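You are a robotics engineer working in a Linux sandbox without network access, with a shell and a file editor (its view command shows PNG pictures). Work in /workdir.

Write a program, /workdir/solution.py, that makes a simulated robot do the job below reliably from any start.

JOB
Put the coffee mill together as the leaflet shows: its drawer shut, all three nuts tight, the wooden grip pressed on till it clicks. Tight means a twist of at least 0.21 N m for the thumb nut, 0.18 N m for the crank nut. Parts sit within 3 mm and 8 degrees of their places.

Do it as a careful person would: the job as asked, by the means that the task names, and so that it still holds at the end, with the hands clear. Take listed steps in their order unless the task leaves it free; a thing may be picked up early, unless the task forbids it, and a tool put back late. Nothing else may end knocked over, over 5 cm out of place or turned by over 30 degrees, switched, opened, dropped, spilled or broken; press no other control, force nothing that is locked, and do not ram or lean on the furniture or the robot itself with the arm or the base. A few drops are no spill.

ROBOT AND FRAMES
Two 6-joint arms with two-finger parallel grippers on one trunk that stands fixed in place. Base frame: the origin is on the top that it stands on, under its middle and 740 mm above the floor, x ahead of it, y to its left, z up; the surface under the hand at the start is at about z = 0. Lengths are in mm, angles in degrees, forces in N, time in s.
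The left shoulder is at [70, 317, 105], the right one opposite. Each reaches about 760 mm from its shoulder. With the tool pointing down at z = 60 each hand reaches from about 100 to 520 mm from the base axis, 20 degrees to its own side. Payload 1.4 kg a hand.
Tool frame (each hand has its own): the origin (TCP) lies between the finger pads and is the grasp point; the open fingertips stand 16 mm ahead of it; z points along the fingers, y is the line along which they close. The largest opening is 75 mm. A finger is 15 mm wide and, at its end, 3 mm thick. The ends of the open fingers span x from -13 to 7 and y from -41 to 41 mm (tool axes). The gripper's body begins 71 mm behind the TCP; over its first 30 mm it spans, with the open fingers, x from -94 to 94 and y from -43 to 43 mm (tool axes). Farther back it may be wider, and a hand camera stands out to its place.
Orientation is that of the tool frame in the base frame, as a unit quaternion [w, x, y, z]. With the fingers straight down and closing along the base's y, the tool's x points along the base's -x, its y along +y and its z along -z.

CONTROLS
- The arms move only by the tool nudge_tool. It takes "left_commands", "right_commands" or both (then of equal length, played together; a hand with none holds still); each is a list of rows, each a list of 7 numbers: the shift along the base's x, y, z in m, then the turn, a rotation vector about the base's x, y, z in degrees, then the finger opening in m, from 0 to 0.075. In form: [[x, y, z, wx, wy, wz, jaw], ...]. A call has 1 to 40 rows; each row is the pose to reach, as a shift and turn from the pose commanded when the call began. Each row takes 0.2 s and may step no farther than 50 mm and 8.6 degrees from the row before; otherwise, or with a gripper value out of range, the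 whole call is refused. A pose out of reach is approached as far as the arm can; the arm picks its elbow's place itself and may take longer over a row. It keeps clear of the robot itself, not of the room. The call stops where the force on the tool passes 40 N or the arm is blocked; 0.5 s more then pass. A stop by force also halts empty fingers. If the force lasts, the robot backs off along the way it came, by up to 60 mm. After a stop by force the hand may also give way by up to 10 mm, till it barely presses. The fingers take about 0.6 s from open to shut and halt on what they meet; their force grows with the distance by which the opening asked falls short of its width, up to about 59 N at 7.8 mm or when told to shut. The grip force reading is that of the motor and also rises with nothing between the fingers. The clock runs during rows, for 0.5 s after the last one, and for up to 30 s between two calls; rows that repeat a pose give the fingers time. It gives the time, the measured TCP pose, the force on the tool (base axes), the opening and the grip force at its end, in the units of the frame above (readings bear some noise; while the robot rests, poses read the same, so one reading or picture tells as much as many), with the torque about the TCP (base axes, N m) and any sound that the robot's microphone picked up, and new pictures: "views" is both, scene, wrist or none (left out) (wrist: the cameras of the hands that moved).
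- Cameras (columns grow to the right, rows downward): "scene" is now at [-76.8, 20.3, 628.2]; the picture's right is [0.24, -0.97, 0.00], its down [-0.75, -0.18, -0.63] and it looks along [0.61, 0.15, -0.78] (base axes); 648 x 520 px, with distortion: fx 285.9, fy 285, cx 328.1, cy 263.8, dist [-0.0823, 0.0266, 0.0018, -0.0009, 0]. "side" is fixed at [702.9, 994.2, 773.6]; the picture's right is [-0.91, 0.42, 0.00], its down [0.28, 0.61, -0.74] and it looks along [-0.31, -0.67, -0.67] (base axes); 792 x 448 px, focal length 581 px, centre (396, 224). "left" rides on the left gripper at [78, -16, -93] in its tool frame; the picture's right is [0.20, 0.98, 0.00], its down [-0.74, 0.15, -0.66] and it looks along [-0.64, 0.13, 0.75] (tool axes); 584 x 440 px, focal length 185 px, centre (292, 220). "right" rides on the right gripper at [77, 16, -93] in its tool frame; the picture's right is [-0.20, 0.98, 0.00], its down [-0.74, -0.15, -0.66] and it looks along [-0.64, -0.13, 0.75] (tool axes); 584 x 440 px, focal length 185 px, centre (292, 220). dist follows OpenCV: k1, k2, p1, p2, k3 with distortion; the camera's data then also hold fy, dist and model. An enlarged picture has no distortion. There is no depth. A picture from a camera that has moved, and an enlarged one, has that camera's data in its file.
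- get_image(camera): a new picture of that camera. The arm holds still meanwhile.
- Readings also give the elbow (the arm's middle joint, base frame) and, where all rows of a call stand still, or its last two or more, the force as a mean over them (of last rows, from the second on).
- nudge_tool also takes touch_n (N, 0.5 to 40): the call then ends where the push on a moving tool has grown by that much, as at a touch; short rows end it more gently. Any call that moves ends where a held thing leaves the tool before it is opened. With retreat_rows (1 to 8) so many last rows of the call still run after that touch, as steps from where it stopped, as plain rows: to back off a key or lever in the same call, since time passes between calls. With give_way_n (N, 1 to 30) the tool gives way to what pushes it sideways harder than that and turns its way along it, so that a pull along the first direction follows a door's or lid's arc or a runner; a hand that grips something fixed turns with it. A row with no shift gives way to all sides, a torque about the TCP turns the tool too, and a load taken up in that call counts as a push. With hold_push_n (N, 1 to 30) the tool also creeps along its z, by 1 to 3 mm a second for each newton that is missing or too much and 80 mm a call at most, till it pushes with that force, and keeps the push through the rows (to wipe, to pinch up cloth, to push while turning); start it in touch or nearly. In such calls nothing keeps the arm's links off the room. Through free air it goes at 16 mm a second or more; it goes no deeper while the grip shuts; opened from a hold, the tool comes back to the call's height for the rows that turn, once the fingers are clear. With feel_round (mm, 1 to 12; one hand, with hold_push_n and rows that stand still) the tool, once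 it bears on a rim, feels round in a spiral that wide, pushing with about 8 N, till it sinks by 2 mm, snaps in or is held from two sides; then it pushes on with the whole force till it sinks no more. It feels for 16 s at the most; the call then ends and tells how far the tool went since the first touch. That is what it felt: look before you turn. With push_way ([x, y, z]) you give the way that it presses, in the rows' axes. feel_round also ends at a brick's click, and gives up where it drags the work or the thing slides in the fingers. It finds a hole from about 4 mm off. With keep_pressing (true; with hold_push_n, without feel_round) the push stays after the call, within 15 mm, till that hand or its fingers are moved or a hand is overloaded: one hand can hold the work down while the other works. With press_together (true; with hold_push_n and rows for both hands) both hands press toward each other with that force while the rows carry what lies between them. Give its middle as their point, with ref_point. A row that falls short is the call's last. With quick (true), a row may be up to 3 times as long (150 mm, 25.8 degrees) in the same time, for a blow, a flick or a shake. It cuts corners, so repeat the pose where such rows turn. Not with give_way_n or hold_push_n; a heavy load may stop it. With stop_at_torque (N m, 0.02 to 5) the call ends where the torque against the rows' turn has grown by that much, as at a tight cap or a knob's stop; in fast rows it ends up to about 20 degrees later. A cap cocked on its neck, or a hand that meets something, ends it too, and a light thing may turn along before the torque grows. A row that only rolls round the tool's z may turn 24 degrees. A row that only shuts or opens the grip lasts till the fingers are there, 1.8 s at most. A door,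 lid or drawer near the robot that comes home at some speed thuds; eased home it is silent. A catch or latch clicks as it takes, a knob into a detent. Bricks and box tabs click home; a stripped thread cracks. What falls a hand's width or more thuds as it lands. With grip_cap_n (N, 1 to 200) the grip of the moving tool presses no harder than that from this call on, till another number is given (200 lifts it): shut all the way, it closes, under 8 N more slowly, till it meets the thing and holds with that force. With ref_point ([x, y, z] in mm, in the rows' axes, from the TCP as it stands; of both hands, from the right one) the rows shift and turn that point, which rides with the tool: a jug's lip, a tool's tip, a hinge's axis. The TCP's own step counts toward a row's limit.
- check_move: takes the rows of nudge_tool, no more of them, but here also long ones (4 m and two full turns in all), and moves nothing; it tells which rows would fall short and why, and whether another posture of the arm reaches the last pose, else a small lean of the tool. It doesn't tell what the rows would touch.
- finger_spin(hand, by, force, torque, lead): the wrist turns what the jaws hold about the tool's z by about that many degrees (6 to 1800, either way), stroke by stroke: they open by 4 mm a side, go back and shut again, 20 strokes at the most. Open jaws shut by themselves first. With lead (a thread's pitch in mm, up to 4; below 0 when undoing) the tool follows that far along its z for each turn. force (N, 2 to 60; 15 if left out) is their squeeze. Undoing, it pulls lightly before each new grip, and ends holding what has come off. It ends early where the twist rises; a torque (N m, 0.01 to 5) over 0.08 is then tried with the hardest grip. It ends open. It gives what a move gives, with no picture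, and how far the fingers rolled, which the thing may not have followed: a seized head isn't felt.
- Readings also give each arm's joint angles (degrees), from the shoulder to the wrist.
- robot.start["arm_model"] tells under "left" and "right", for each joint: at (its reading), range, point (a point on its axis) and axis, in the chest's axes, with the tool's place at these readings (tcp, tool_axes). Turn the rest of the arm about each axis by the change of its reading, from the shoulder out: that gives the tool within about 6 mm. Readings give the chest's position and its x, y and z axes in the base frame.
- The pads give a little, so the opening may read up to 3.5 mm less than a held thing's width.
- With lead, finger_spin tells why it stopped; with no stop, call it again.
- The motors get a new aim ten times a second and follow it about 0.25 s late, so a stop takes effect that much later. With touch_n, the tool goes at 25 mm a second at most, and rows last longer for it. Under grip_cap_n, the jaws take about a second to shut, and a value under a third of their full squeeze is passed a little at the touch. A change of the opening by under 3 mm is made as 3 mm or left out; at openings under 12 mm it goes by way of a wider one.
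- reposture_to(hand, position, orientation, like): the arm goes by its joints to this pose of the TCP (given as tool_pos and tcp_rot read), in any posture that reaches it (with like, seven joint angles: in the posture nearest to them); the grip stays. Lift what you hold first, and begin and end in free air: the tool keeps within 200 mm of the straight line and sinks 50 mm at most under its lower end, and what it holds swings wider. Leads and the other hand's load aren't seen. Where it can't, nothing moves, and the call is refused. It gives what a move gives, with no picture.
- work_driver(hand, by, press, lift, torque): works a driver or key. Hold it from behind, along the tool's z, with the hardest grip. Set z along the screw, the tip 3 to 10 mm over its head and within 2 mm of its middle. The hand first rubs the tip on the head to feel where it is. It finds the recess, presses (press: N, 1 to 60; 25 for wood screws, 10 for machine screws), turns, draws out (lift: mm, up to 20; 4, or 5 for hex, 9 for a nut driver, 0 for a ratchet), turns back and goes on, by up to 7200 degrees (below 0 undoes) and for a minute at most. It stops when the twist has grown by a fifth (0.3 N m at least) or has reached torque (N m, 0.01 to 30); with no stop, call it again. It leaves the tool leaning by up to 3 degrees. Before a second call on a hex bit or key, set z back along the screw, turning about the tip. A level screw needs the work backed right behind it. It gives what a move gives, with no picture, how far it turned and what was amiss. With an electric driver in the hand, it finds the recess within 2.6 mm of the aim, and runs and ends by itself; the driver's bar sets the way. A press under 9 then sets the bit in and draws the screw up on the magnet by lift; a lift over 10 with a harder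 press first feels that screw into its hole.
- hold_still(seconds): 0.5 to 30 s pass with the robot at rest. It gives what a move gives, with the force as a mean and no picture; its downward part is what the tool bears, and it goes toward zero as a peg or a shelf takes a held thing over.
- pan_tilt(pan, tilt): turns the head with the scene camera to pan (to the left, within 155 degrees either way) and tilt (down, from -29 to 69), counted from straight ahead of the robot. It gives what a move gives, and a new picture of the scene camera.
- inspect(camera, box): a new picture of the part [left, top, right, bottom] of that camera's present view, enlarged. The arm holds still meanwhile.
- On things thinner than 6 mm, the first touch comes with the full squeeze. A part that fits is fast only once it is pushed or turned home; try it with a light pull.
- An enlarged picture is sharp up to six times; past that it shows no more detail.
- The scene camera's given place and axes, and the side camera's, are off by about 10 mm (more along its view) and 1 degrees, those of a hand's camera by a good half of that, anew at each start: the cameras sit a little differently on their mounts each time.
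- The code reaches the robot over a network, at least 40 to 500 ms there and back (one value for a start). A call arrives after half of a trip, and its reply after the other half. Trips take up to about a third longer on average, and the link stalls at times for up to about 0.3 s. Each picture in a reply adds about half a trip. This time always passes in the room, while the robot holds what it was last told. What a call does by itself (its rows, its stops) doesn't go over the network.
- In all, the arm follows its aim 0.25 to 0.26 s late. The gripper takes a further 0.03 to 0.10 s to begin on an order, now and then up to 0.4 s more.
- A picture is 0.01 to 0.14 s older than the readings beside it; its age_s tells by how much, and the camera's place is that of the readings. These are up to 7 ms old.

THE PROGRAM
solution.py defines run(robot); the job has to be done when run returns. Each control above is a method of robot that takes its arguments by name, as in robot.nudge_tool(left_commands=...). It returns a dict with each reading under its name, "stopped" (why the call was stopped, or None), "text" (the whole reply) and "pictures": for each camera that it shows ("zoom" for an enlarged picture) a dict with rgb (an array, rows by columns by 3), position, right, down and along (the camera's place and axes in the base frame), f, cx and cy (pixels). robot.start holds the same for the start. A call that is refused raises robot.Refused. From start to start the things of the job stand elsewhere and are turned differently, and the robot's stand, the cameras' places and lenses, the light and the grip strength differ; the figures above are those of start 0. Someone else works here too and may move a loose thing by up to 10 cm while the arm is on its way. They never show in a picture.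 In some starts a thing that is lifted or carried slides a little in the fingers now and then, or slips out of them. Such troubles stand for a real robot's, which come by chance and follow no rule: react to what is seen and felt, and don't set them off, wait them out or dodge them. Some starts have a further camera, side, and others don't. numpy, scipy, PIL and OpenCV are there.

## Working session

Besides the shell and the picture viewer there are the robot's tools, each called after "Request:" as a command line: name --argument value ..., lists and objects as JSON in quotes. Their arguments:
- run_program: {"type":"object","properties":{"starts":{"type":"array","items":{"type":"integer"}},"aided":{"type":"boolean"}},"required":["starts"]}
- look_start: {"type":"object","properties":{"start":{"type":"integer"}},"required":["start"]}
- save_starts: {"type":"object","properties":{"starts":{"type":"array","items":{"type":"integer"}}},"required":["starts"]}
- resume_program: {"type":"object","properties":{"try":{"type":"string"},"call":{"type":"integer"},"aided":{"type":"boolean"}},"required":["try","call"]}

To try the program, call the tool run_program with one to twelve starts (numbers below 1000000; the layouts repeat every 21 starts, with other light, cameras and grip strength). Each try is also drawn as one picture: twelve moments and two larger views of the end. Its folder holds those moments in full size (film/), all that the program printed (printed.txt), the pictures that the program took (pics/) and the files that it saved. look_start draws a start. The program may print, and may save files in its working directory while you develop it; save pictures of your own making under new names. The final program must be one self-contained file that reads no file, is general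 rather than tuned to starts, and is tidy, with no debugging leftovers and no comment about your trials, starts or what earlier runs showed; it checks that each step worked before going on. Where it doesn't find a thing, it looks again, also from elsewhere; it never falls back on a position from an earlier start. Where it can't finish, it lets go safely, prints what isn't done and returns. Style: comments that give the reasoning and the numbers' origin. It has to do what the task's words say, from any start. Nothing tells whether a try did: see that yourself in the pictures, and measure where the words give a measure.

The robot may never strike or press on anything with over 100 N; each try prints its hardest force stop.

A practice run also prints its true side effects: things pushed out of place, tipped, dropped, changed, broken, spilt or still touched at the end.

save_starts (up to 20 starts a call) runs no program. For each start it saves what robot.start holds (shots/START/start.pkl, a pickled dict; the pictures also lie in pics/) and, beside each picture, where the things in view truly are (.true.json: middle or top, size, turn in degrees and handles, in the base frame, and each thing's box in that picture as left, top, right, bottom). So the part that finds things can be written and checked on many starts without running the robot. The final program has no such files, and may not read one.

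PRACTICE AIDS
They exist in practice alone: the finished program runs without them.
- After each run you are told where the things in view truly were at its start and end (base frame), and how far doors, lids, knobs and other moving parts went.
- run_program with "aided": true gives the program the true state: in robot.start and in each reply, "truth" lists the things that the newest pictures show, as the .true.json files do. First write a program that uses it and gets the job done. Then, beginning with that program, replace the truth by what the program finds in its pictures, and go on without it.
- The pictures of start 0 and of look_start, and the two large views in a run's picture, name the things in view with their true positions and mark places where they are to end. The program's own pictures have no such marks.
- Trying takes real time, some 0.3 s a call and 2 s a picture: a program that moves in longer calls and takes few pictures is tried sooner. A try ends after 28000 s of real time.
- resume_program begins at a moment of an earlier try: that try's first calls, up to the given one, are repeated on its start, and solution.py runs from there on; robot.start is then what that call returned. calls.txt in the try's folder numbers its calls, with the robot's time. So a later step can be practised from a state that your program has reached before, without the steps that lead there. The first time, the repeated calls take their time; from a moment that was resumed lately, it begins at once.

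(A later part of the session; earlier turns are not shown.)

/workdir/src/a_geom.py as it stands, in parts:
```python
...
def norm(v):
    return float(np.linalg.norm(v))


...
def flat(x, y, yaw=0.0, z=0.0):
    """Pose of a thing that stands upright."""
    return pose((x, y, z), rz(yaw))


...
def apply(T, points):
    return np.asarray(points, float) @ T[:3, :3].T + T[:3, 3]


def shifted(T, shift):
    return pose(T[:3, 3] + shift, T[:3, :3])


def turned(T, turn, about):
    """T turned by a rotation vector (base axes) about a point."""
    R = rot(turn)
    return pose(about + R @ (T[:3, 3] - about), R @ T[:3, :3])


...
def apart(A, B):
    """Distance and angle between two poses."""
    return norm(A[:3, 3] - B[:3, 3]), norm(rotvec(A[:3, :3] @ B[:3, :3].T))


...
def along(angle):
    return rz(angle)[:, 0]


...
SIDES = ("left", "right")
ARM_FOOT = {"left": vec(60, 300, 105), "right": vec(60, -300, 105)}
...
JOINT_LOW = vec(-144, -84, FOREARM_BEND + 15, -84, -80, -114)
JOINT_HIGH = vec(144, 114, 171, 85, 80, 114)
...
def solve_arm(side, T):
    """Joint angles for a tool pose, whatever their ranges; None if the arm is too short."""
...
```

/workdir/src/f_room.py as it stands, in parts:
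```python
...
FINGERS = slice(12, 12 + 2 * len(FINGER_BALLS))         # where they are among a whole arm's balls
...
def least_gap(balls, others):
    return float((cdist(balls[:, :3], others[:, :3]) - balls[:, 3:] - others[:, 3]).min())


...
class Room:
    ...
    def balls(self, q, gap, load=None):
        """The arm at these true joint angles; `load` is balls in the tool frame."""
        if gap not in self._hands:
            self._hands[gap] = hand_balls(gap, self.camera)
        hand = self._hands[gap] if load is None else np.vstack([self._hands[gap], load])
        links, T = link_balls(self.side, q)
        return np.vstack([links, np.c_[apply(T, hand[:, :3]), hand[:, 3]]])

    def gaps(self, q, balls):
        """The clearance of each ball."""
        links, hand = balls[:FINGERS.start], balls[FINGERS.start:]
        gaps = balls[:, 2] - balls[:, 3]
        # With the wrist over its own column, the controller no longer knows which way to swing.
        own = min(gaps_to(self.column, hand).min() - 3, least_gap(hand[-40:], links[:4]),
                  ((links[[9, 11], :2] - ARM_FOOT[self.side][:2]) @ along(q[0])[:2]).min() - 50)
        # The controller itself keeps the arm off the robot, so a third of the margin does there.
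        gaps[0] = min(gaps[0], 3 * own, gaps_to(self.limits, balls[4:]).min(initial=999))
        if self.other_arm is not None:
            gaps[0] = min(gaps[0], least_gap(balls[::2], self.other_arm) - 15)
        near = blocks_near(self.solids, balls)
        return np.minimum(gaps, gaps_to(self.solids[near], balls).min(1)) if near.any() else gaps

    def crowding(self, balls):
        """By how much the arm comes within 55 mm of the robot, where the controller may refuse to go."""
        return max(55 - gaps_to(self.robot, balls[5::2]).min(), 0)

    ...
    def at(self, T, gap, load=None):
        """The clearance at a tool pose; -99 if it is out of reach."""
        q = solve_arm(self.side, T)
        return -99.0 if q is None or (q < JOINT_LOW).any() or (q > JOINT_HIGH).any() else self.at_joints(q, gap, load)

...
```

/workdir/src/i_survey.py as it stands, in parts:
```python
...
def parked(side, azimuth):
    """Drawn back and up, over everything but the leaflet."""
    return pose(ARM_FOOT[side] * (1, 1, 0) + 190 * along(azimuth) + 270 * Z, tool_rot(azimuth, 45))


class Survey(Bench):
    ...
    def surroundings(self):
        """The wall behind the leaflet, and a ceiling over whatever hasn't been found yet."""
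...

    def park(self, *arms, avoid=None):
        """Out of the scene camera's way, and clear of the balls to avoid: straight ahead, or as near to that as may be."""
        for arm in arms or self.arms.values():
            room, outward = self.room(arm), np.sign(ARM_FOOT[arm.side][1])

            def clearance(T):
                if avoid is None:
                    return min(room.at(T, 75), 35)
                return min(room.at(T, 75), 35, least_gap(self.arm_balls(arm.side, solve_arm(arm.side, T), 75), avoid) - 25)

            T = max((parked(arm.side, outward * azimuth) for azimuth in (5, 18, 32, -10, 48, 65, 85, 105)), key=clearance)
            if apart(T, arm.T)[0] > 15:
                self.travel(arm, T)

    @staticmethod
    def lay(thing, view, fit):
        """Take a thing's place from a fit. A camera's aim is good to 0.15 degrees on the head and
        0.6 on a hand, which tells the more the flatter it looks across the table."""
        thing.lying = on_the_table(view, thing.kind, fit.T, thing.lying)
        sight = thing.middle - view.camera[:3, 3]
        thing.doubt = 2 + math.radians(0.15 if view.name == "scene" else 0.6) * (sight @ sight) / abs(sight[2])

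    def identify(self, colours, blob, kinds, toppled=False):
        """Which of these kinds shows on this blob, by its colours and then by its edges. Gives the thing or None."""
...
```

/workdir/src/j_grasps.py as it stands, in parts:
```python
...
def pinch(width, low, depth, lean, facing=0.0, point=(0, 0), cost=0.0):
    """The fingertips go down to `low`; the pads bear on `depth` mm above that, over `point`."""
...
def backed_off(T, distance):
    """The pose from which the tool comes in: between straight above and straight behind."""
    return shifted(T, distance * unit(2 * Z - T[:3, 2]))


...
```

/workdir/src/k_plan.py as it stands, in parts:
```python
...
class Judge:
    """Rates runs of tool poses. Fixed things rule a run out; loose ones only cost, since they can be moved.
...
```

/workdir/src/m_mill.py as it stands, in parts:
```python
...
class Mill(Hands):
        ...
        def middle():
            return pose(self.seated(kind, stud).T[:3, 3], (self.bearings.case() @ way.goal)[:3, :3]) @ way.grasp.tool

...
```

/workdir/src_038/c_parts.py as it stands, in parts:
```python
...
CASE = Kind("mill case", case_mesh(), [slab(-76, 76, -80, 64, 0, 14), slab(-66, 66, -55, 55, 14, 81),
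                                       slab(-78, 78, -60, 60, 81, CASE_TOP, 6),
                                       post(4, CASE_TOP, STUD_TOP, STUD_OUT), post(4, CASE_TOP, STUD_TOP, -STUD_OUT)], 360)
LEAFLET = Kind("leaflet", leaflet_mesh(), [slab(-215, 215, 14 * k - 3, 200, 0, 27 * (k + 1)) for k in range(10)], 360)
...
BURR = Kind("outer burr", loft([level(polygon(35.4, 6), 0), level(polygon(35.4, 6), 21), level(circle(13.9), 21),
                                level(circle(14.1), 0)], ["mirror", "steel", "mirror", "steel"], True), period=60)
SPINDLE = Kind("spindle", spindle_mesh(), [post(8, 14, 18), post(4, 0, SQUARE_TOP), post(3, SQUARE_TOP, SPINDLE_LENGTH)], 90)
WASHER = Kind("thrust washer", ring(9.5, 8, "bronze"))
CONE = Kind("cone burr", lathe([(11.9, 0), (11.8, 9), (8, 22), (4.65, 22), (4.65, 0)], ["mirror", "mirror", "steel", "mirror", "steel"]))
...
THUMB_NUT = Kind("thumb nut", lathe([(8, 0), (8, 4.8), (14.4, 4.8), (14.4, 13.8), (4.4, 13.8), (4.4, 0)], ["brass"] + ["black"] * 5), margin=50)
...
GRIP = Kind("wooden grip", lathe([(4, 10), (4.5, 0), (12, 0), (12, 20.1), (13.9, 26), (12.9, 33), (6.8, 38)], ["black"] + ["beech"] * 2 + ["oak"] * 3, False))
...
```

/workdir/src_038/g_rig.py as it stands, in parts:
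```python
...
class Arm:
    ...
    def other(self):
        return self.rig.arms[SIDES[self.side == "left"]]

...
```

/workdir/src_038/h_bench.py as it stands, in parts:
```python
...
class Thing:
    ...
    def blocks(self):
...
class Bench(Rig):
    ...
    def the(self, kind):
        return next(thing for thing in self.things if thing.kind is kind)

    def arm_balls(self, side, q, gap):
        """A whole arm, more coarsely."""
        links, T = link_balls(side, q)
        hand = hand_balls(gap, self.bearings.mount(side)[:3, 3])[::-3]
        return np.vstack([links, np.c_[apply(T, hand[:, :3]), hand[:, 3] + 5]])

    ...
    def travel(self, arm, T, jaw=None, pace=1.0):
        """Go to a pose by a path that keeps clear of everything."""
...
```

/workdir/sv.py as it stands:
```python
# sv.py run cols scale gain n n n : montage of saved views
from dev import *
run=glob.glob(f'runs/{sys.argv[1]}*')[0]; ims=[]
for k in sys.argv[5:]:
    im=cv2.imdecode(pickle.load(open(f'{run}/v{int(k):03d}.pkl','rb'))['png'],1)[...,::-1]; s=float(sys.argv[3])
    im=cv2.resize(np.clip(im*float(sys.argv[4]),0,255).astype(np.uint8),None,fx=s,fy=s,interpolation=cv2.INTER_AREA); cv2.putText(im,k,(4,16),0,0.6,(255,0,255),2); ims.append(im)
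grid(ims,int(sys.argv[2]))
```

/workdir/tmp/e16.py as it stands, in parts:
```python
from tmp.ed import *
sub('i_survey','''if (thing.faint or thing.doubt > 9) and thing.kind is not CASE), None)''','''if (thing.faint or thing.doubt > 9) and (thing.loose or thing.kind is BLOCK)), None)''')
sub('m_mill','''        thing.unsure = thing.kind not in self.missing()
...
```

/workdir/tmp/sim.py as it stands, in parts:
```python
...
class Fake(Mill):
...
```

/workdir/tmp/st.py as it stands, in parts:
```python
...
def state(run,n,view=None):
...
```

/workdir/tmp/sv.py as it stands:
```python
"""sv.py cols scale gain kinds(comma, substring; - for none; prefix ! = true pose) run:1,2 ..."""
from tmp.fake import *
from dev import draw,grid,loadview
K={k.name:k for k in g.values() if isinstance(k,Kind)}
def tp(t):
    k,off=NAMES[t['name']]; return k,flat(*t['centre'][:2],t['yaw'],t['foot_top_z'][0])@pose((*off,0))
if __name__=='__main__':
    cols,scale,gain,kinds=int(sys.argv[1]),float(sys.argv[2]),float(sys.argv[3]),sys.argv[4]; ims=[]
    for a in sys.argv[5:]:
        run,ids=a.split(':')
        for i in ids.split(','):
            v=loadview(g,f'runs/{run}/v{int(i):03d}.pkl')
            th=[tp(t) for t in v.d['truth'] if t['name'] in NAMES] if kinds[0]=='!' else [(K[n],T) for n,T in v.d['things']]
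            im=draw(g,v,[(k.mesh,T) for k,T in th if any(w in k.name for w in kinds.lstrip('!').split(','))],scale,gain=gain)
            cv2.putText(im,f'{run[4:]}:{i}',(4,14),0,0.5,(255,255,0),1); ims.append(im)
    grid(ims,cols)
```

```bash
cd /workdir && cp -r src src_039 && cat > tmp/e1.py <<'E'
from tmp.ed import *
sub('f_room','''        if self.other_arm is not None:
            gaps[0] = min(gaps[0], least_gap(balls[::2], self.other_arm) - 15)
''','''        if self.other_arm is not None:
            # It wants up to 45 mm between the arms, and the usual margin of 18 then leaves 55.
            gaps[0] = min(gaps[0], 0.4 * (least_gap(balls[::2], self.other_arm) - 10))
''')
cut('i_survey','    def park(self','    @staticmethod\n    def lay','''    def park(self, *arms, avoid=None):
        """Out of the scene camera's way, and clear of the balls to avoid: straight ahead, or as near to that as may be."""
        for arm in arms or self.arms.values():
            room, outward = self.room(arm), np.sign(ARM_FOOT[arm.side][1])
            places = [parked(arm.side, outward * azimuth) for azimuth in (5, 18, 32, -10, 48, 65, 85, 105)]

            def clearance(T):
                if avoid is None:
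                    return min(room.at(T, 75), 35)
                return min(room.at(T, 75), 35, least_gap(self.arm_balls(arm.side, solve_arm(arm.side, T), 75), avoid) - 25)

            # While the other arm has a thing in hand, this one stays where it is if it may.
            here = [T for T in places if apart(T, arm.T)[0] < 15 and arm.other.held]
            T = max(here + places, key=clearance)
            if apart(T, arm.T)[0] > 15:
                self.travel(arm, T)

''')
E
./py tmp/e1.py; cat > tmp/w1.py <<'E'
from tmp.why import *
for k,kind in ((15,THUMB_NUT),(5,THUMB_NUT),(10,WASHER),(13,GRIP),(1,CONE),(3,WASHER)):
    b=Fake(k)
    for t in b.things:
        if t.kind is kind:
            print(k,t.kind.name,t.middle,[round(norm((t.middle-f)[:2])) for f in ARM_FOOT.values()],'case',b.the(CASE).middle[:2]); why(b,t)
E
./py tmp/w1.py; ./py tmp/map.py 15 5 10 13
```

```text
15 thumb nut [267.   15.    6.9] [352, 377] case [ 375. -270.]
   left [(np.float64(5.3), 5, 'ball 14/169', -103), (np.float64(5.3), 5, 'ball 14/169', -88), (np.float64(5.3), 5, 'ball 74/169', -73)]
   right [(np.float64(5.3), 5, 'ball 74/169', -28), (np.float64(5.3), 5, 'ball 14/169', -13), (np.float64(5.3), 5, 'ball 14/169', 2)]
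15 thumb nut [ 137.  -268.     6.9] [573, 83] case [ 375. -270.]
   left [(np.float64(-11.3), 7, 'ball 168/169', -141), (np.float64(-12.6), 0, 'ball 66/169', 39), (np.float64(-14.2), 7, 'ball 126/169', -96)]
   right [(np.float64(3.6), 1, 'ball 126/169', -21), (np.float64(-2.7), 1, 'ball 132/169', -36), (np.float64(-5.0), 2, 'ball 0/169', -21)]
5 thumb nut [ 176.  -100.     6.9] [416, 231] case [495. -50.]
   left [(np.float64(5.3), 5, 'ball 74/169', -75), (np.float64(5.3), 5, 'ball 14/169', -60), (np.float64(5.3), 5, 'ball 74/169', -45)]
   right [(np.float64(5.3), 5, 'ball 74/169', -30), (np.float64(5.3), 5, 'ball 74/169', -15), (np.float64(5.3), 5, 'ball 14/169', 0)]
5 thumb nut [ 417.  -200.     6.9] [614, 371] case [495. -50.]
   left [(np.float64(0.5), 7, 'ball 72/169', -75), (np.float64(-0.4), 6, 'ball 79/169', -75), (np.float64(-2.3), 6, 'ball 168/169', -90)]
   right [(np.float64(-0.4), 6, 'ball 79/169', -75), (np.float64(-1.5), 5, 'ball 79/169', -75), (np.float64(-3.2), 4, 'ball 126/169', -75)]
10 thrust washer [ 34. 183.   4.] [120, 484] case [331. 238.]
   left [(np.float64(1.2), 1, 'ball 12/169', -81), (np.float64(0.2), 1, 'ball 14/169', -66), (np.float64(0.2), 2, 'ball 23/169', -66)]
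   right [(np.float64(1.6), 7, 'ball 72/169', 114), (np.float64(-1.9), 7, 'ball 72/169', 129), (np.float64(-2.1), 6, 'ball 72/169', 129)]
13 wooden grip [145.   230.    13.49] [110, 537] case [348. 288.]
   left [(np.float64(-30.7), 0, 'ball 0/169', -35), (np.float64(-60.3), 1, 'ball 0/169', -35), (np.float64(-87.8), 2, 'ball 0/169', -35)]
   right [(np.float64(3.0), 7, 'ball 74/169', 145), (np.float64(-11.8), 1, 'ball 168/169', -35), (np.float64(-19.2), 0, 'ball 11/169', -35)]
1 cone burr [138. 272.  11.] [83, 577] case [428. 193.]
   left [(np.float64(1.2), 1, 'ball 72/169', 33), (np.float64(1.2), 1, 'ball 12/169', 48), (np.float64(1.0), 0, 'ball 12/169', 33)]
   right [(np.float64(1.8), 7, 'ball 14/169', 138), (np.float64(0.3), 7, 'ball 66/169', 123), (np.float64(-8.1), 7, 'ball 66/169', 108)]
3 thrust washer [ 96. 166.   4.] [139, 467] case [332. 210.]
   left [(np.float64(1.8), 5, 'ball 74/169', -142), (np.float64(1.8), 5, 'ball 14/169', -127), (np.float64(1.8), 5, 'ball 14/169', -37)]
   right [(np.float64(1.8), 5, 'ball 14/169', 98), (np.float64(1.8), 5, 'ball 14/169', 113), (np.float64(1.8), 5, 'ball 14/169', 128)]
```

View /workdir/tmp/a.png

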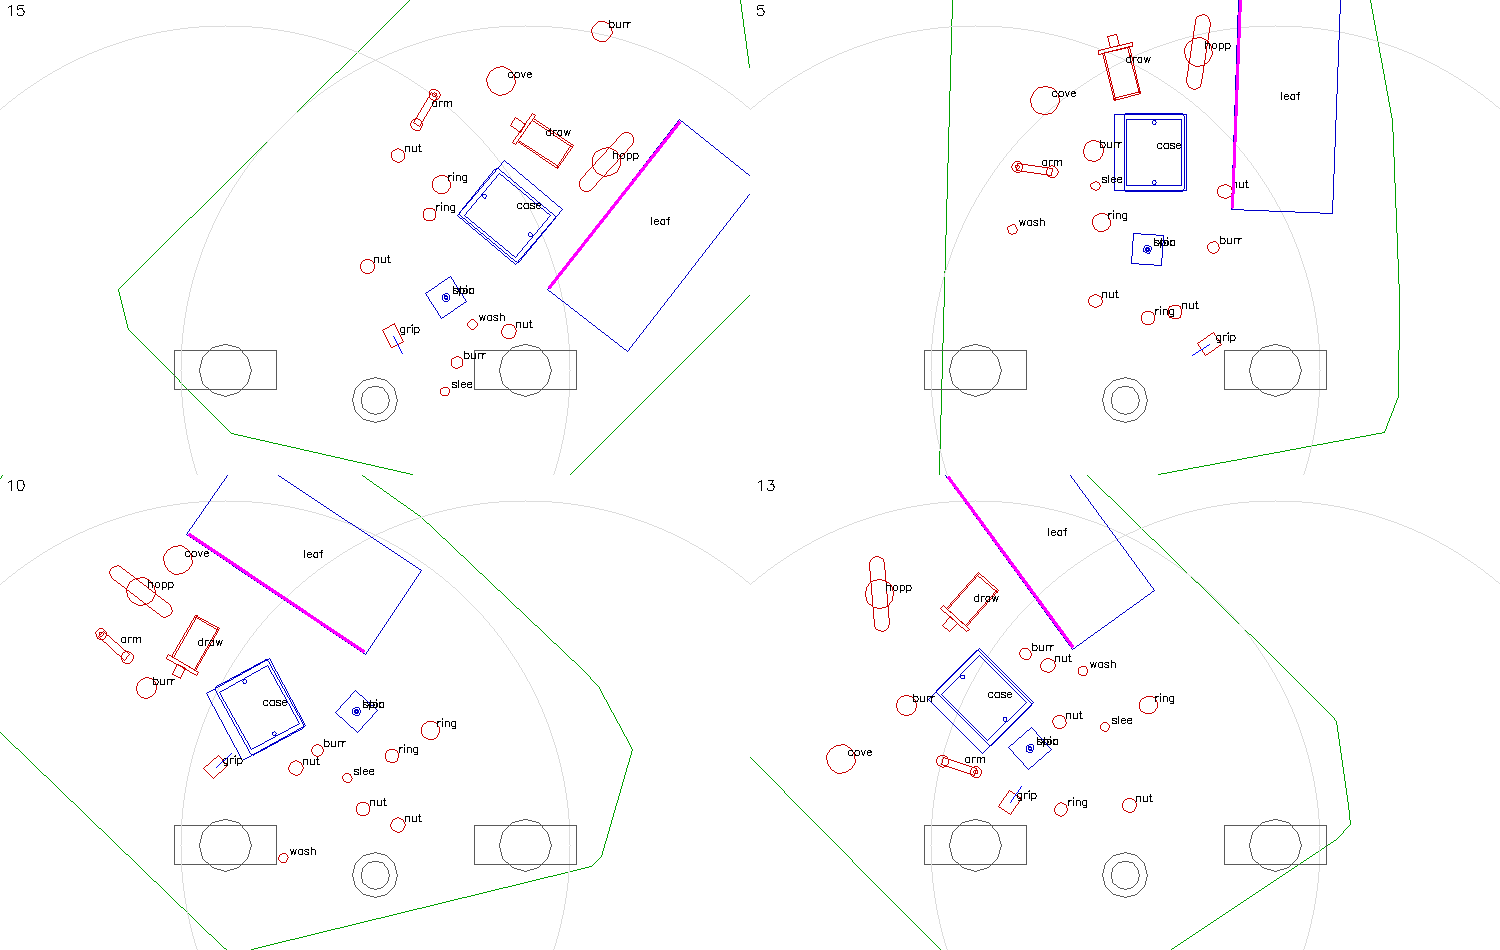

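```bash
cd /workdir && ./lg 039_start99 "STEP 11" | grep -v "stroke\|sight_" | cut -c1-170 | head -60; grep -n "check_move" runs/039_start99/replies.txt | tail -8 | cut -c1-420; grep -n "JOINT_LOW\|JOINT_HIGH" src/a_geom.py; sed -n '/^def tool_rot/,/^def /p' src/a_geom.py
```

```text
STEP 11 tighten the first thumb nut #393 609s cpu 51 real 651
 > take_thing #397 609s cpu 52 thumb nut way(right lean 35 w29 score 20 extra blk [])
 > feel_in #408 631s cpu 53 right
 sink #412 False [-59.9 0. 111.6] -> [-59.5 -0.1 108.4] short 2.4 F [0.1, -0.7, 8.2]
 > screw #420 650s cpu 53 thumb nut way(right lean 35 w29 score 27 extra 70 blk []) None
 !! #494 837s nudge_tool stopped in row 4 (right hand): the torque grew by the amount asked; the commanded pose is now the measured one ["right joints allow a turn about 
 !! #498 843s nudge_tool stopped in row 4 (right hand): the torque grew by the amount asked; the commanded pose is now the measured one ["right joints allow a turn about 
STEP 12 tighten the second thumb nut #504 851s cpu 54 real 1009
 > rake #507 851s cpu 56 thumb nut way(right lean 30 w0 score 14 extra blk [])
 > rake #519 872s cpu 57 thumb nut way(left lean 50 w0 score 7 extra blk [])
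 TROUBLE #533 896s the thumb nut is out of reach ['fasten_thumb_nut', 'fasten', 'put_on', 'fetch', 'shift']
 TROUBLE #538 899s the thumb nut is out of reach ['fasten_thumb_nut', 'fasten', 'put_on', 'fetch', 'shift']
 TROUBLE #543 903s the thumb nut is out of reach ['fasten_thumb_nut', 'fasten', 'put_on', 'fetch', 'shift']
 TROUBLE #548 908s the thumb nut is out of reach ['fasten_thumb_nut', 'fasten', 'put_on', 'fetch', 'shift']
 TROUBLE #553 912s the thumb nut is out of reach ['fasten_thumb_nut', 'fasten', 'put_on', 'fetch', 'shift']
 TROUBLE #558 917s the thumb nut is out of reach ['fasten_thumb_nut', 'fasten', 'put_on', 'fetch', 'shift']
 TROUBLE #563 922s the thumb nut is out of reach ['fasten_thumb_nut', 'fasten', 'put_on', 'fetch', 'shift']
 TROUBLE #568 926s the thumb nut is out of reach ['fasten_thumb_nut', 'fasten', 'put_on', 'fetch', 'shift']
 TROUBLE #573 931s the thumb nut is out of reach ['fasten_thumb_nut', 'fasten', 'put_on', 'fetch', 'shift']
 TROUBLE #578 935s the thumb nut is out of reach ['fasten_thumb_nut', 'fasten', 'put_on', 'fetch', 'shift']
FAILED #578 935s the thumb nut is out of reach
END spindle TRUE [ 0.1 0.1 65. ] yaw -0 tilt 0
END thrust washer TRUE [ 0.1 0.1 85. ] yaw -91 tilt 0
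END thumb nut TRUE [-60.5 -0.5 95. ] yaw 114 tilt 0
END sleeve TRUE [ 0.1 0.1 115. ] yaw -95 tilt 0
END cone burr TRUE [-0.9 0.2 93. ] yaw -74 tilt 0
END drawer TRUE [ -0.1 -56.6 14. ] yaw -0 tilt 0
END hopper TRUE [ 1.1 -0.1 89. ] yaw -180 tilt 0
END outer burr TRUE [ 0.1 0.1 81. ] yaw 179 tilt 0
FINISHED #585 953s rss 228 cpu 69 real 1138

508:#508 850.6 [1016] check_move [1] ["right hand would fall short: row 1 (row 1: the arm would meet the robot's body; short by 136.0 mm and 32.0 degrees; another posture of the arm reaches the last pose)"] False
509:#509 850.6 [1017] check_move [1] ['every row is in reach'] False
510:#510 850.6 [1017] check_move [1] ["right hand would fall short: row 1 (row 1: the arm would meet the robot's body; short by 110.0 mm and 29.0 degrees; another posture of the arm reaches the last pose)"] False
511:#511 850.6 [1018] check_move [1] ["right hand would fall short: row 1 (row 1: the arm would meet the robot's body; short by 94.0 mm and 26.0 degrees; another posture of the arm reaches the last pose)"] False
521:#521 876.9 [1042] check_move [1] ['every row is in reach'] False
522:#522 876.9 [1042] check_move [1] ['every row is in reach'] False
523:#523 876.9 [1042] check_move [1] ['every row is in reach'] False
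524:#524 876.9 [1043] check_move [1] ['every row is in reach'] False
136:JOINT_LOW = vec(-144, -84, FOREARM_BEND + 15, -84, -80, -114)
137:JOINT_HIGH = vec(144, 114, 171, 85, 80, 114)
188:    return -99.0 if q is None else float(min((q - JOINT_LOW).min(), (JOINT_HIGH - q).min()))
def tool_rot(facing, lean=0.0):
    """Tool axes with the jaws closing level. The hand camera looks toward `facing`; a positive
    lean tips the fingers that way too (camera low), a negative one lifts the camera."""
    return rz(facing) @ ry(180 - lean)


# --------------------------------------------------------------------------------------
# Arm kinematics. The link lengths and ranges are those of robot.start["arm_model"].
# Joints, alike for both arms: azimuth, shoulder, elbow, wrist pitch, wrist yaw, roll.
# --------------------------------------------------------------------------------------

SIDES = ("left", "right")
ARM_FOOT = {"left": vec(60, 300, 105), "right": vec(60, -300, 105)}
SHOULDER_OUT, UPPER_ARM, FOREARM, WRIST = 20.0, 264.0, vec(-60, 0, 245), 74.0
HAND = vec(44, 0, 166.3)            # the TCP, from where the wrist's yaw and roll axes cross
FOREARM_LENGTH = norm(FOREARM)
FOREARM_BEND = math.degrees(math.atan2(-FOREARM[0], FOREARM[2]))
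# The elbow is straight at FOREARM_BEND. It is kept 15 degrees short of that, which leaves 4 mm
# of reach for corrections. The rest stay 4 degrees inside their stops.
JOINT_LOW = vec(-144, -84, FOREARM_BEND + 15, -84, -80, -114)
JOINT_HIGH = vec(144, 114, 171, 85, 80, 114)


def joints_from_reading(side, angles):
```

```bash
cd /workdir && cat tmp/st.py; tail -22 tmp/sim15.txt | cut -c1-160; tail -14 tmp/sim10.txt | cut -c1-160;  tail -14 tmp/sim13.txt | cut -c1-160; tail -5 tmp/sim5.txt | cut -c1-160
```

```text
"""offline use of saved states"""
from tmp.fake import *
class U(pickle.Unpickler):
    def persistent_load(s,n):
        sh={n:v for n,v in g.items() if isinstance(v,(Kind,type))}
        for k,gs in GRASPS.items(): sh.update({'%s/%d'%(k.name,i):x for i,x in enumerate(gs+SHIFTS.get(k,[]))})
        return sh.get(n)
def state(run,n,view=None):
    b=U(open(f'/workdir/runs/{run}/state_{n}.pkl','rb')).load()[0]; b.refuted=[]
    for t in b.things: t.faint=False
    if view:
        d=pickle.load(open(f'/workdir/runs/{run}/v{view:03d}.pkl','rb')); left=list(b.things)
        for nm,T in d['things']:
            t=min((t for t in left if t.kind.name==nm),key=lambda t:norm(t.T-T)); left.remove(t)
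            if t.seat is None: t.lying=T
    return b
def D(x): return x and '(%s lean %.0f w%.0f sc %.0f %s %s)'%(x.side,math.degrees(math.acos(np.clip(-x.grasp.tool[2,2],-1,1))),x.grasp.width,x.score,x.extra if np.isscalar(x.extra) else '',[t.kind.name for t in x.blockers])
   put the sleeve on 269s cpu 10
      take sleeve (right lean 35 sc 13 ) [  17. -140.]
   put the hopper on 307s cpu 10
      take hopper (right lean 54 sc 14 ) [ 476. -463.]
   tighten the first thumb nut 346s cpu 11
      take thumb nut (right lean 41 sc 19 ) [267.  15.]
      screw (right lean 41 sc 28 70)
   tighten the second thumb nut 549s cpu 11
      take thumb nut (right lean 20 sc 1 ) [ 137. -268.]
   TROUBLE the arm would meet the robot ['fasten_thumb_nut', 'fasten', 'put_on', 'fetch', 'shift', 'take_thing', 'take_thing', 'begin']
      RAKE thumb nut (right lean 30 sc 14 ) [ 137. -268.] [ 22.5  -38.97   0.  ]
   TROUBLE the thumb nut is out of reach ['fasten_thumb_nut', 'fasten', 'put_on', 'fetch', 'shift']
   TROUBLE the thumb nut is out of reach ['fasten_thumb_nut', 'fasten', 'put_on', 'fetch', 'shift']
   TROUBLE the thumb nut is out of reach ['fasten_thumb_nut', 'fasten', 'put_on', 'fetch', 'shift']
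   TROUBLE the thumb nut is out of reach ['fasten_thumb_nut', 'fasten', 'put_on', 'fetch', 'shift']
   TROUBLE the thumb nut is out of reach ['fasten_thumb_nut', 'fasten', 'put_on', 'fetch', 'shift']
   TROUBLE the thumb nut is out of reach ['fasten_thumb_nut', 'fasten', 'put_on', 'fetch', 'shift']
   TROUBLE the thumb nut is out of reach ['fasten_thumb_nut', 'fasten', 'put_on', 'fetch', 'shift']
   TROUBLE the thumb nut is out of reach ['fasten_thumb_nut', 'fasten', 'put_on', 'fetch', 'shift']
   TROUBLE the thumb nut is out of reach ['fasten_thumb_nut', 'fasten', 'put_on', 'fetch', 'shift']
   TROUBLE the thumb nut is out of reach ['fasten_thumb_nut', 'fasten', 'put_on', 'fetch', 'shift']
FAILED tighten the second thumb nut the thumb nut is out of reach
   TROUBLE the arm would meet the robot ['fit', 'put_on', 'fetch', 'shift', 'rake', 'rake', 'begin']
      RAKE thrust washer (right lean 10 sc -0 ) [ 34. 183.] [-45.   0.   0.]
   TROUBLE the arm would meet the robot ['fit', 'put_on', 'fetch', 'shift', 'rake', 'rake', 'begin']
   TROUBLE the thrust washer is out of reach ['fit', 'put_on', 'fetch', 'shift']
   TROUBLE the thrust washer is out of reach ['fit', 'put_on', 'fetch', 'shift']
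   TROUBLE the thrust washer is out of reach ['fit', 'put_on', 'fetch', 'shift']
   TROUBLE the thrust washer is out of reach ['fit', 'put_on', 'fetch', 'shift']
   TROUBLE the thrust washer is out of reach ['fit', 'put_on', 'fetch', 'shift']
   TROUBLE the thrust washer is out of reach ['fit', 'put_on', 'fetch', 'shift']
   TROUBLE the thrust washer is out of reach ['fit', 'put_on', 'fetch', 'shift']
   TROUBLE the thrust washer is out of reach ['fit', 'put_on', 'fetch', 'shift']
   TROUBLE the thrust washer is out of reach ['fit', 'put_on', 'fetch', 'shift']
   TROUBLE the thrust washer is out of reach ['fit', 'put_on', 'fetch', 'shift']
FAILED put the thrust washer on the thrust washer is out of reach
      RAKE wooden grip (left lean 84 sc 14 ) [145. 230.] [34.47 28.93  0.  ]
      take wooden grip (left lean 86 sc -5 ) [162.24 244.46]
   TROUBLE the arm would meet the robot ['fit_grip', 'put_on', 'fetch', 'shift', 'take_thing', 'take_thing', 'begin']
   TROUBLE the wooden grip is out of reach ['fit_grip', 'put_on', 'fetch', 'shift']
   TROUBLE the wooden grip is out of reach ['fit_grip', 'put_on', 'fetch', 'shift']
   TROUBLE the wooden grip is out of reach ['fit_grip', 'put_on', 'fetch', 'shift']
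   TROUBLE the wooden grip is out of reach ['fit_grip', 'put_on', 'fetch', 'shift']
   TROUBLE the wooden grip is out of reach ['fit_grip', 'put_on', 'fetch', 'shift']
   TROUBLE the wooden grip is out of reach ['fit_grip', 'put_on', 'fetch', 'shift']
   TROUBLE the wooden grip is out of reach ['fit_grip', 'put_on', 'fetch', 'shift']
   TROUBLE the wooden grip is out of reach ['fit_grip', 'put_on', 'fetch', 'shift']
   TROUBLE the wooden grip is out of reach ['fit_grip', 'put_on', 'fetch', 'shift']
   TROUBLE the wooden grip is out of reach ['fit_grip', 'put_on', 'fetch', 'shift']
FAILED press the wooden grip on the wooden grip is out of reach
   TROUBLE the thumb nut is out of reach ['fasten_thumb_nut', 'fasten', 'put_on', 'fetch', 'shift']
   TROUBLE the thumb nut is out of reach ['fasten_thumb_nut', 'fasten', 'put_on', 'fetch', 'shift']
   TROUBLE the thumb nut is out of reach ['fasten_thumb_nut', 'fasten', 'put_on', 'fetch', 'shift']
   TROUBLE the thumb nut is out of reach ['fasten_thumb_nut', 'fasten', 'put_on', 'fetch', 'shift']
FAILED tighten the second thumb nut the thumb nut is out of reach
```

```bash
cd /workdir && sed -n '/STEP 12/,/TROUBLE/p' runs/039_start99/log.txt | cut -c1-200; cat tmp/tr.py; ls runs/039_start99/v*.pkl | tail -1; sed -n '512,533p' runs/039_start99/replies.txt | cut -c1-250
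```

```text
STEP 12 tighten the second thumb nut #504 851s cpu 54 real 1009
      sight_loose v136 #506 hopper cover scene => fit(0.83 n308 s1.2 [ 2.1 -0.3 -1.6  0.   0.2  0.6]) 
      sight_loose v137 #507 crank arm scene => fit(0.79 n420 s0.9 [ 1.   0.1 -1.  -0.   0.2  0. ]) 
  > rake #507 851s cpu 56 thumb nut way(right lean 30 w0 score 14 extra  blk [])
      sight_loose v138 #513 thumb nut right => fit(0.61 n236 s1.8 [-0.9  0.9  1.6 -0.1  0.   2.5]) 
      sight_loose v139 #519 thumb nut right => fit(0.64 n257 s2.0 [ -2.2 -14.8   1.2  -0.1  -0.   -1.3]) 
  > rake #519 872s cpu 57 thumb nut way(left lean 50 w0 score 7 extra  blk [])
      sight_loose v140 #526 thumb nut left => fit(0.61 n207 s3.6 [-1.9 -2.6  4.3 -0.7  0.   2.5]) 
      sight_loose v141 #533 thumb nut left => fit(0.67 n262 s2.5 [-16.1  -5.2   7.1  -0.5  -0.1  -4.4]) 
  TROUBLE #533 896s the thumb nut is out of reach ['fasten_thumb_nut', 'fasten', 'put_on', 'fetch', 'shift']
"""tmp/tr.py run first last [names]: true poses in the views"""
import sys,pickle
run,a,b=sys.argv[1],int(sys.argv[2]),int(sys.argv[3]); names=sys.argv[4:] or ['mill case','crank arm']; last=None
for n in range(a,b+1):
    try: d=pickle.load(open(f'runs/{run}/v{n:03d}.pkl','rb'))
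    except FileNotFoundError: continue
    s=[(t['name'],t['centre'],t['yaw'],t['tilt']) for t in d['truth'] or [] if any(x in t['name'] for x in names)]
    if s and s!=last: print(n,'#%d'%d['call'],d['name'],*s); last=s
runs/039_start99/v168.pkl
#512 860.9 [1022] nudge_tool [25] ["right joints allow a turn about the tool's z of: [60.0, -50.0]"] ('right', [126.1, -235.0, 49.2], [-0.6, -2.0, 0.3], 0.0, 40.9, [52.8, -6.8, 0.0, 135.8, 76.1, 106.9, 56.7])
#513 860.9 [1023] inspect ['right', 4] [] None
#514 863.8 [1028] nudge_tool [6] ["right joints allow a turn about the tool's z of: [60.0, -40.0]"] ('right', [121.3, -238.4, 27.5], [1.1, 0.9, -0.3], 0.0, 41.0, [53.7, -5.3, 0.0, 140.1, 70.6, 107.0, 57.7])
#515 865.0 [1029] nudge_tool [2] ["right joints allow a turn about the tool's z of: [60.0, -40.0]"] ('right', [123.1, -238.5, 26.9], [-1.4, -1.2, 0.1], 0.0, 41.0, [53.2, -4.9, 0.0, 140.0, 70.3, 107.2, 57.4])
#516 867.0 [1031] nudge_tool [6] ["right joints allow a turn about the tool's z of: [60.0, -40.0]"] ('right', [122.7, -238.3, 18.9], [0.1, -1.3, 2.0], 0.0, 40.9, [53.5, -3.7, 0.0, 141.1, 68.1, 107.1, 57.5])
#517 870.0 [1035] nudge_tool [11] ["right joints allow a turn about the tool's z of: [40.0, -10.0]"] ('right', [146.7, -275.5, 18.3], [0.8, 2.1, -0.2], 0.0, 41.0, [39.2, -7.8, 0.0, 144.1, 64.3, 112.6, 43.7])
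#518 872.0 [1036] nudge_tool [5] ["right joints allow a turn about the tool's z of: [70.0, -20.0]"] ('right', [146.4, -271.6, 47.2], [0.9, -0.8, -2.1], 0.0, 41.1, [40.6, -10.9, 0.0, 139.2, 72.8, 112.4, 44.9])
#519 872.0 [1037] inspect ['right', 4] [] None
#520 876.9 [1042] nudge_tool [13] ["right joints allow a turn about the tool's z of: [140.0, -140.0]"] ('right', [223.2, -399.9, 270.1], [1.0, 1.1, 2.0], 0.0, 40.4, [-32.1, -38.5, 0.0, 103.2, 70.0, 89.3, 0.5])
#521 876.9 [1042] check_move [1] ['every row is in reach'] False
#522 876.9 [1042] check_move [1] ['every row is in reach'] False
#523 876.9 [1042] check_move [1] ['every row is in reach'] False
#524 876.9 [1043] check_move [1] ['every row is in reach'] False
#525 883.3 [1046] nudge_tool [21] ["left joints allow a turn about the tool's z of: [170.0, -60.0]"] ('left', [157.4, -261.0, 50.6], [-3.0, 4.3, 0.3], 0.0, 46.4, [67.2, 50.3, 0.0, 66.3, 27.9, 52.9, 51.7])
#526 883.3 [1047] inspect ['left', 4] [] None
#527 886.1 [1049] nudge_tool [6] ["left joints allow a turn about the tool's z of: [170.0, -60.0]"] ('left', [151.5, -266.9, 31.5], [0.3, -0.1, 1.6], 0.0, 46.5, [67.9, 52.7, 0.0, 66.5, 25.1, 52.9, 52.6])
#528 887.4 [1049] nudge_tool [2] ["left joints allow a turn about the tool's z of: [170.0, -60.0]"] ('left', [151.0, -267.2, 30.0], [-2.2, 4.3, 0.4], 0.0, 46.0, [68.0, 52.9, 0.0, 66.5, 24.9, 52.9, 52.7])
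#529 888.6 [1050] nudge_tool [2] ["left joints allow a turn about the tool's z of: [170.0, -60.0]"] ('left', [151.2, -269.0, 30.9], [0.5, -1.0, 0.9], 0.0, 46.4, [68.1, 53.1, 0.0, 66.0, 24.9, 53.1, 52.6])
#530 890.6 [1052] nudge_tool [6] ["left joints allow a turn about the tool's z of: [170.0, -60.0]"] ('left', [150.2, -269.3, 23.7], [-0.4, -1.3, 1.4], 0.0, 46.1, [68.2, 53.6, 0.0, 66.7, 23.7, 53.1, 52.6])
#531 893.7 [1055] nudge_tool [11] ["left joints allow a turn about the tool's z of: [90.0, -60.0]"] ('left', [158.9, -314.2, 24.4], [-1.6, 6.6, 0.1], 0.0, 46.4, [69.0, 69.0, 0.0, 37.2, 37.1, 53.4, 53.4])
#532 895.6 [1057] nudge_tool [5] ["left joints allow a turn about the tool's z of: [120.0, -60.0]"] ('left', [162.0, -308.1, 49.2], [-0.3, -0.2, -2.1], 0.0, 45.8, [68.6, 66.7, 0.0, 35.7, 41.5, 53.4, 53.2])
#533 895.6 [1058] inspect ['left', 4] [] None
```

```bash
cd /workdir && ./py tmp/tr.py 039_start99 137 143 thumb; cat > tmp/w1.py <<'E'
from tmp.st import *
from tmp.why import why
b=state('039_start99',12,142)
t=[t for t in b.things if t.kind is THUMB_NUT and t.seat is None][0]
print(t.middle, [(x.kind.name,x.middle[:2]) for x in b.things if x.seat is None]); why(b,t); print(b.surroundings()); print(b.the(LEAFLET).blocks(), LEAFLET.blocks)
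E
./py tmp/w1.py; sed -n '/^LEAFLET/,/^$/p' src/c_parts.py
```

```text
137 #507 scene ('thumb nut', [376.0, -328.0, 102.0], -148.0, 0) ('thumb nut', [137.0, -268.0, 8.0], 39.0, 0)
139 #519 right ('thumb nut', [376.0, -328.0, 102.0], -148.0, 0) ('thumb nut', [147.0, -301.0, 8.0], 9.0, 0)
141 #533 left ('thumb nut', [376.0, -328.0, 102.0], -148.0, 0) ('thumb nut', [135.0, -331.0, 8.0], -19.0, 0)
[ 133.76 -341.16    6.9 ] [('mill case', array([ 374.91, -269.91])), ('leaflet', array([ 336.4 , -541.22])), ("spindle's block", array([ 208.14, -144.05])), ('hopper cover', array([ 638.61, -259.  ])), ('grind ring', array([ 434.49, -137.4 ])), ('lock ring', array([ 374.41, -113.25])), ('crank nut', array([494.42, -50.67])), ('wooden grip', array([131.64, -37.81])), ('crank arm', array([ 583.21, -106.79])), ('thumb nut', array([ 133.76, -341.16]))]
   left [(np.float64(-20.4), 7, 'ball 128/169', -105), (np.float64(-28.6), 7, 'ball 130/169', -90), (np.float64(-41.7), 7, 'ball 131/169', -75)]
   right [(np.float64(-12.9), 1, 'ball 0/169', 45), (np.float64(-17.0), 0, 'ball 0/169', 60), (np.float64(-21.9), 0, 'ball 0/169', -120)]
[array([[  18.3 , -920.33,   -0.77,    0.64, 2000.  ,  250.  ,    0.  ,    0.  , 2000.  ]]), array([[-330.47, -530.23,   -0.7 ,    0.71, 2000.  ,  250.  ,    0.  ,    0.  , 2000.  ]])]
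[[ 321.85 -558.56   -0.77    0.64  215.    101.5     0.      0.     27.  ]
 [ 317.35 -563.93   -0.77    0.64  215.     94.5     0.      0.     54.  ]
 [ 312.86 -569.29   -0.77    0.64  215.     87.5     0.      0.     81.  ]
 [ 308.36 -574.65   -0.77    0.64  215.     80.5     0.      0.    108.  ]
 [ 303.86 -580.01   -0.77    0.64  215.     73.5     0.      0.    135.  ]
 [ 299.36 -585.37   -0.77    0.64  215.     66.5     0.      0.    162.  ]
 [ 294.86 -590.74   -0.77    0.64  215.     59.5     0.      0.    189.  ]
 [ 290.36 -596.1    -0.77    0.64  215.     52.5     0.      0.    216.  ]
 [ 285.86 -601.46   -0.77    0.64  215.     45.5     0.      0.    243.  ]
 [ 281.36 -606.82   -0.77    0.64  215.     38.5     0.      0.    270.  ]] [[  0.   98.5 215.  101.5   0.    0.   27. ]
 [  0.  105.5 215.   94.5   0.    0.   54. ]
 [  0.  112.5 215.   87.5   0.    0.   81. ]
 [  0.  119.5 215.   80.5   0.    0.  108. ]
 [  0.  126.5 215.   73.5   0.    0.  135. ]
 [  0.  133.5 215.   66.5   0.    0.  162. ]
 [  0.  140.5 215.   59.5   0.    0.  189. ]
 [  0.  147.5 215.   52.5   0.    0.  216. ]
 [  0.  154.5 215.   45.5   0.    0.  243. ]
 [  0.  161.5 215.   38.5   0.    0.  270. ]]
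LEAFLET = Kind("leaflet", leaflet_mesh(), [slab(-215, 215, 14 * k - 3, 200, 0, 27 * (k + 1)) for k in range(10)], 360)
BLOCK = Kind("spindle's block", prism(rounded(60.2, 60.2, 2, 3), 0, 25.5, "beech"), [slab(-30, 30, -30, 30, 0, 26)], 90)
DRAWER = Kind("drawer", drawer_mesh(), [slab(-27.5, -24, 0, 96, 0, 36), slab(24, 27.5, 0, 96, 0, 36), slab(-27.5, 27.5, 92, 96, 0, 36),
                                        slab(-27.5, 27.5, 0, 96, 0, 5), slab(-35, 35, -7.6, 0, 0, 44), slab(-9.4, 9.4, -30, -7, 14, 33.3)], 360)
BURR = Kind("outer burr", loft([level(polygon(35.4, 6), 0), level(polygon(35.4, 6), 21), level(circle(13.9), 21),
                                level(circle(14.1), 0)], ["mirror", "steel", "mirror", "steel"], True), period=60)
SPINDLE = Kind("spindle", spindle_mesh(), [post(8, 14, 18), post(4, 0, SQUARE_TOP), post(3, SQUARE_TOP, SPINDLE_LENGTH)], 90)
WASHER = Kind("thrust washer", ring(9.5, 8, "bronze"))
CONE = Kind("cone burr", lathe([(11.9, 0), (11.8, 9), (8, 22), (4.65, 22), (4.65, 0)], ["mirror", "mirror", "steel", "mirror", "steel"]))
SLEEVE = Kind("sleeve", ring(9, 27, "white"))
HOPPER = Kind("hopper", hopper_mesh(), [post(29, 0, 58.5), slab(-75, 75, -15, 15, 0, 5.2, 15)], 180)
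THUMB_NUT = Kind("thumb nut", lathe([(8, 0), (8, 4.8), (14.4, 4.8), (14.4, 13.8), (4.4, 13.8), (4.4, 0)], ["brass"] + ["black"] * 5), margin=50)
COVER = Kind("hopper cover", lathe([(23.7, 0), (23.7, 7), (29, 7), (29, 16), (4.8, 16), (4.8, 0)], "black"))
GRIND_RING = Kind("grind ring", ring(18.5, 12, "brass"))
LOCK_RING = Kind("lock ring", ring(13, 8, "blue"))
CRANK = Kind("crank arm", crank_mesh(), [post(12, 0, 14), slab(0, CRANK_THROW, -7, 7, 0, 10),
                                         post(11, 0, 10, CRANK_THROW), post(4, 10, 28, CRANK_THROW)], 360)
CRANK_NUT = Kind("crank nut", lathe([(13.7, 0.5), (13.7, 13), (13, 14.3), (10.2, 17.3), (7, 19.1), (2, 20)], ["mirror"] + ["steel"] * 4, False), margin=60)
GRIP = Kind("wooden grip", lathe([(4, 10), (4.5, 0), (12, 0), (12, 20.1), (13.9, 26), (12.9, 33), (6.8, 38)], ["black"] + ["beech"] * 2 + ["oak"] * 3, False))
CRANK_HUB = lathe([(11.9, 0), (11.9, 13.6)], "iron", False)
SPINDLE_END = lathe([(3, SPINDLE_FOOT + SQUARE_TOP), (3, SPINDLE_FOOT + SPINDLE_LENGTH - 0.8), (2.2, SPINDLE_FOOT + SPINDLE_LENGTH)], "steel", False, 24)
GRIP.stances = [pose((0, 0, 12), ry(85.5))]
```

```bash
cd /workdir && ./py tmp/sv.py 2 1 1 - 039_start99:138,139,140,141
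```

```text
(no output)
```

View /workdir/tmp/a.png

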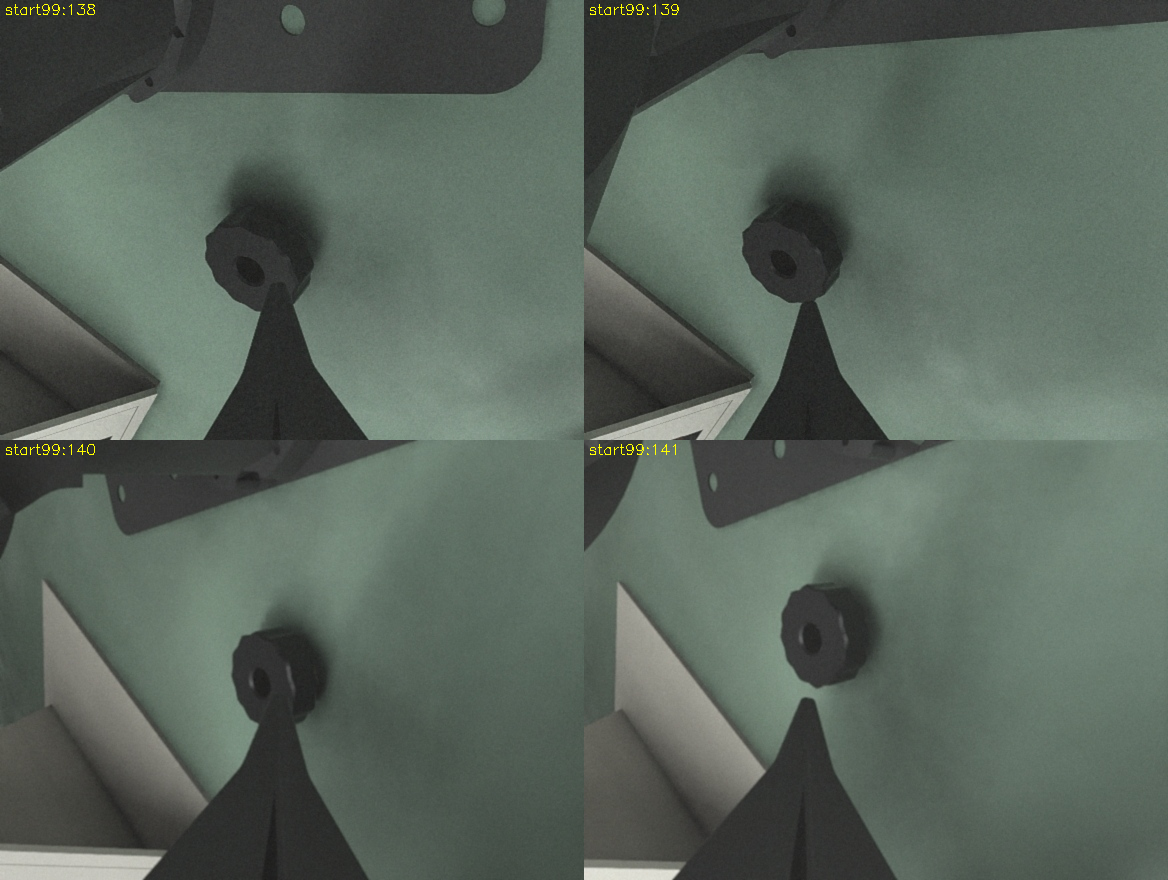

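```bash
cd /workdir && cat > tmp/w2.py <<'E'
from tmp.why import *
def scan(b,t,width,lows,tilts):
    skip=[t]+[x for x in b.things if x.kind is SPINDLE and t.kind is not BURR]
    J=Judge(b,skip)
    for side in SIDES:
      for tilt in tilts:
        res=[]
        for low,lean,facing in itertools.product(lows,range(-45,56,5),range(0,360,6)):
            gr=pinch(width,low,4,lean,facing); tool=flat(*t.T[:2,3])@gr.tool
            for sg in ((1,-1) if tilt else (1,)):
                T=turned(tool,sg*tilt*along(facing),apply(tool,(0,0,12)))
                if tilt: T=shifted(T,Z*(width/2+4)*math.sin(math.radians(tilt))*0.6)
                ps=[T,backed_off(T,30)]
                qs=[solve_arm(side,P) for P in ps]
                if any(q is None or (q<JOINT_LOW+1).any() or (q>JOINT_HIGH-1).any() for q in qs): continue
                room=J.rooms[side]; bs=[room.balls(q,width+10) for q in qs]; gp=np.min([room.gaps(q,x) for q,x in zip(qs,bs)],0)
                if gp[FINGERS].min()<-0.5: continue
                c=min(gp[:FINGERS.start].min(),gp[FINGERS.stop:].min()); cr=55-max(room.crowding(x) for x in bs)
                res.append((round(min(c,cr),1),round(c,1),round(cr),low,lean,facing,sg*tilt))
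        res.sort(reverse=True); print('  ',side,sum(r[0]>2 for r in res),[tuple(map(float,r)) for r in res[:2]],flush=True)
for k,kind,w,lows in ((15,THUMB_NUT,28.8,(5,9)),(10,WASHER,19,(1.5,4)),(1,CONE,24,(1.5,6))):
    b=Fake(k)
    t=min((t for t in b.things if t.kind is kind),key=lambda t:min(norm((t.middle-f)[:2]) for f in ARM_FOOT.values()))
    print(k,t.kind.name,t.middle); scan(b,t,w,lows,(0,12))
E
time ./py tmp/w2.py
```

```text
15 thumb nut [ 137.  -268.     6.9]
   left 0 [(-4.2, -4.2, 1.0, 9.0, 50.0, 216.0, 0.0), (-4.2, -4.2, 1.0, 5.0, 50.0, 216.0, 0.0)]
   left 4 [(5.1, 5.1, 7.0, 9.0, -35.0, 24.0, -12.0), (3.8, 3.8, 7.0, 5.0, -35.0, 24.0, -12.0)]
   right 16 [(9.1, 9.1, 13.0, 9.0, -15.0, 336.0, 0.0), (9.1, 9.1, 13.0, 5.0, -15.0, 336.0, 0.0)]
   right 190 [(19.2, 25.1, 19.0, 9.0, -15.0, 354.0, -12.0), (19.2, 23.6, 19.0, 5.0, -15.0, 354.0, -12.0)]
10 thrust washer [ 34. 183.   4.]
   left 72 [(8.8, 10.1, 9.0, 1.5, -15.0, 276.0, 0.0), (8.5, 8.5, 10.0, 4.0, -15.0, 276.0, 0.0)]
   left 170 [(11.6, 17.0, 12.0, 4.0, -10.0, 276.0, 12.0), (10.8, 33.8, 11.0, 4.0, -5.0, 276.0, 12.0)]
   right 10 [(5.0, 7.8, 5.0, 4.0, 45.0, 120.0, 0.0), (4.0, 7.7, 4.0, 1.5, 45.0, 120.0, 0.0)]
   right 29 [(6.6, 6.8, 7.0, 4.0, 40.0, 102.0, 12.0), (6.1, 16.2, 6.0, 4.0, 45.0, 108.0, 12.0)]
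1 cone burr [138. 272.  11.]
   left 83 [(14.9, 18.0, 15.0, 6.0, -35.0, 30.0, 0.0), (14.9, 17.5, 15.0, 1.5, -35.0, 30.0, 0.0)]
   left 207 [(22.1, 25.7, 22.0, 6.0, -30.0, 6.0, 12.0), (21.5, 29.4, 21.0, 6.0, -25.0, 6.0, 12.0)]
   right 0 [(1.8, 13.8, 2.0, 6.0, -35.0, 324.0, 0.0), (1.8, 13.8, 2.0, 1.5, -35.0, 324.0, 0.0)]
   right 2 [(5.5, 7.6, 6.0, 6.0, -35.0, 336.0, 12.0), (3.7, 6.2, 4.0, 6.0, -35.0, 330.0, 12.0)]
real	0m19.651s
user	0m19.045s
sys	0m0.172s
```

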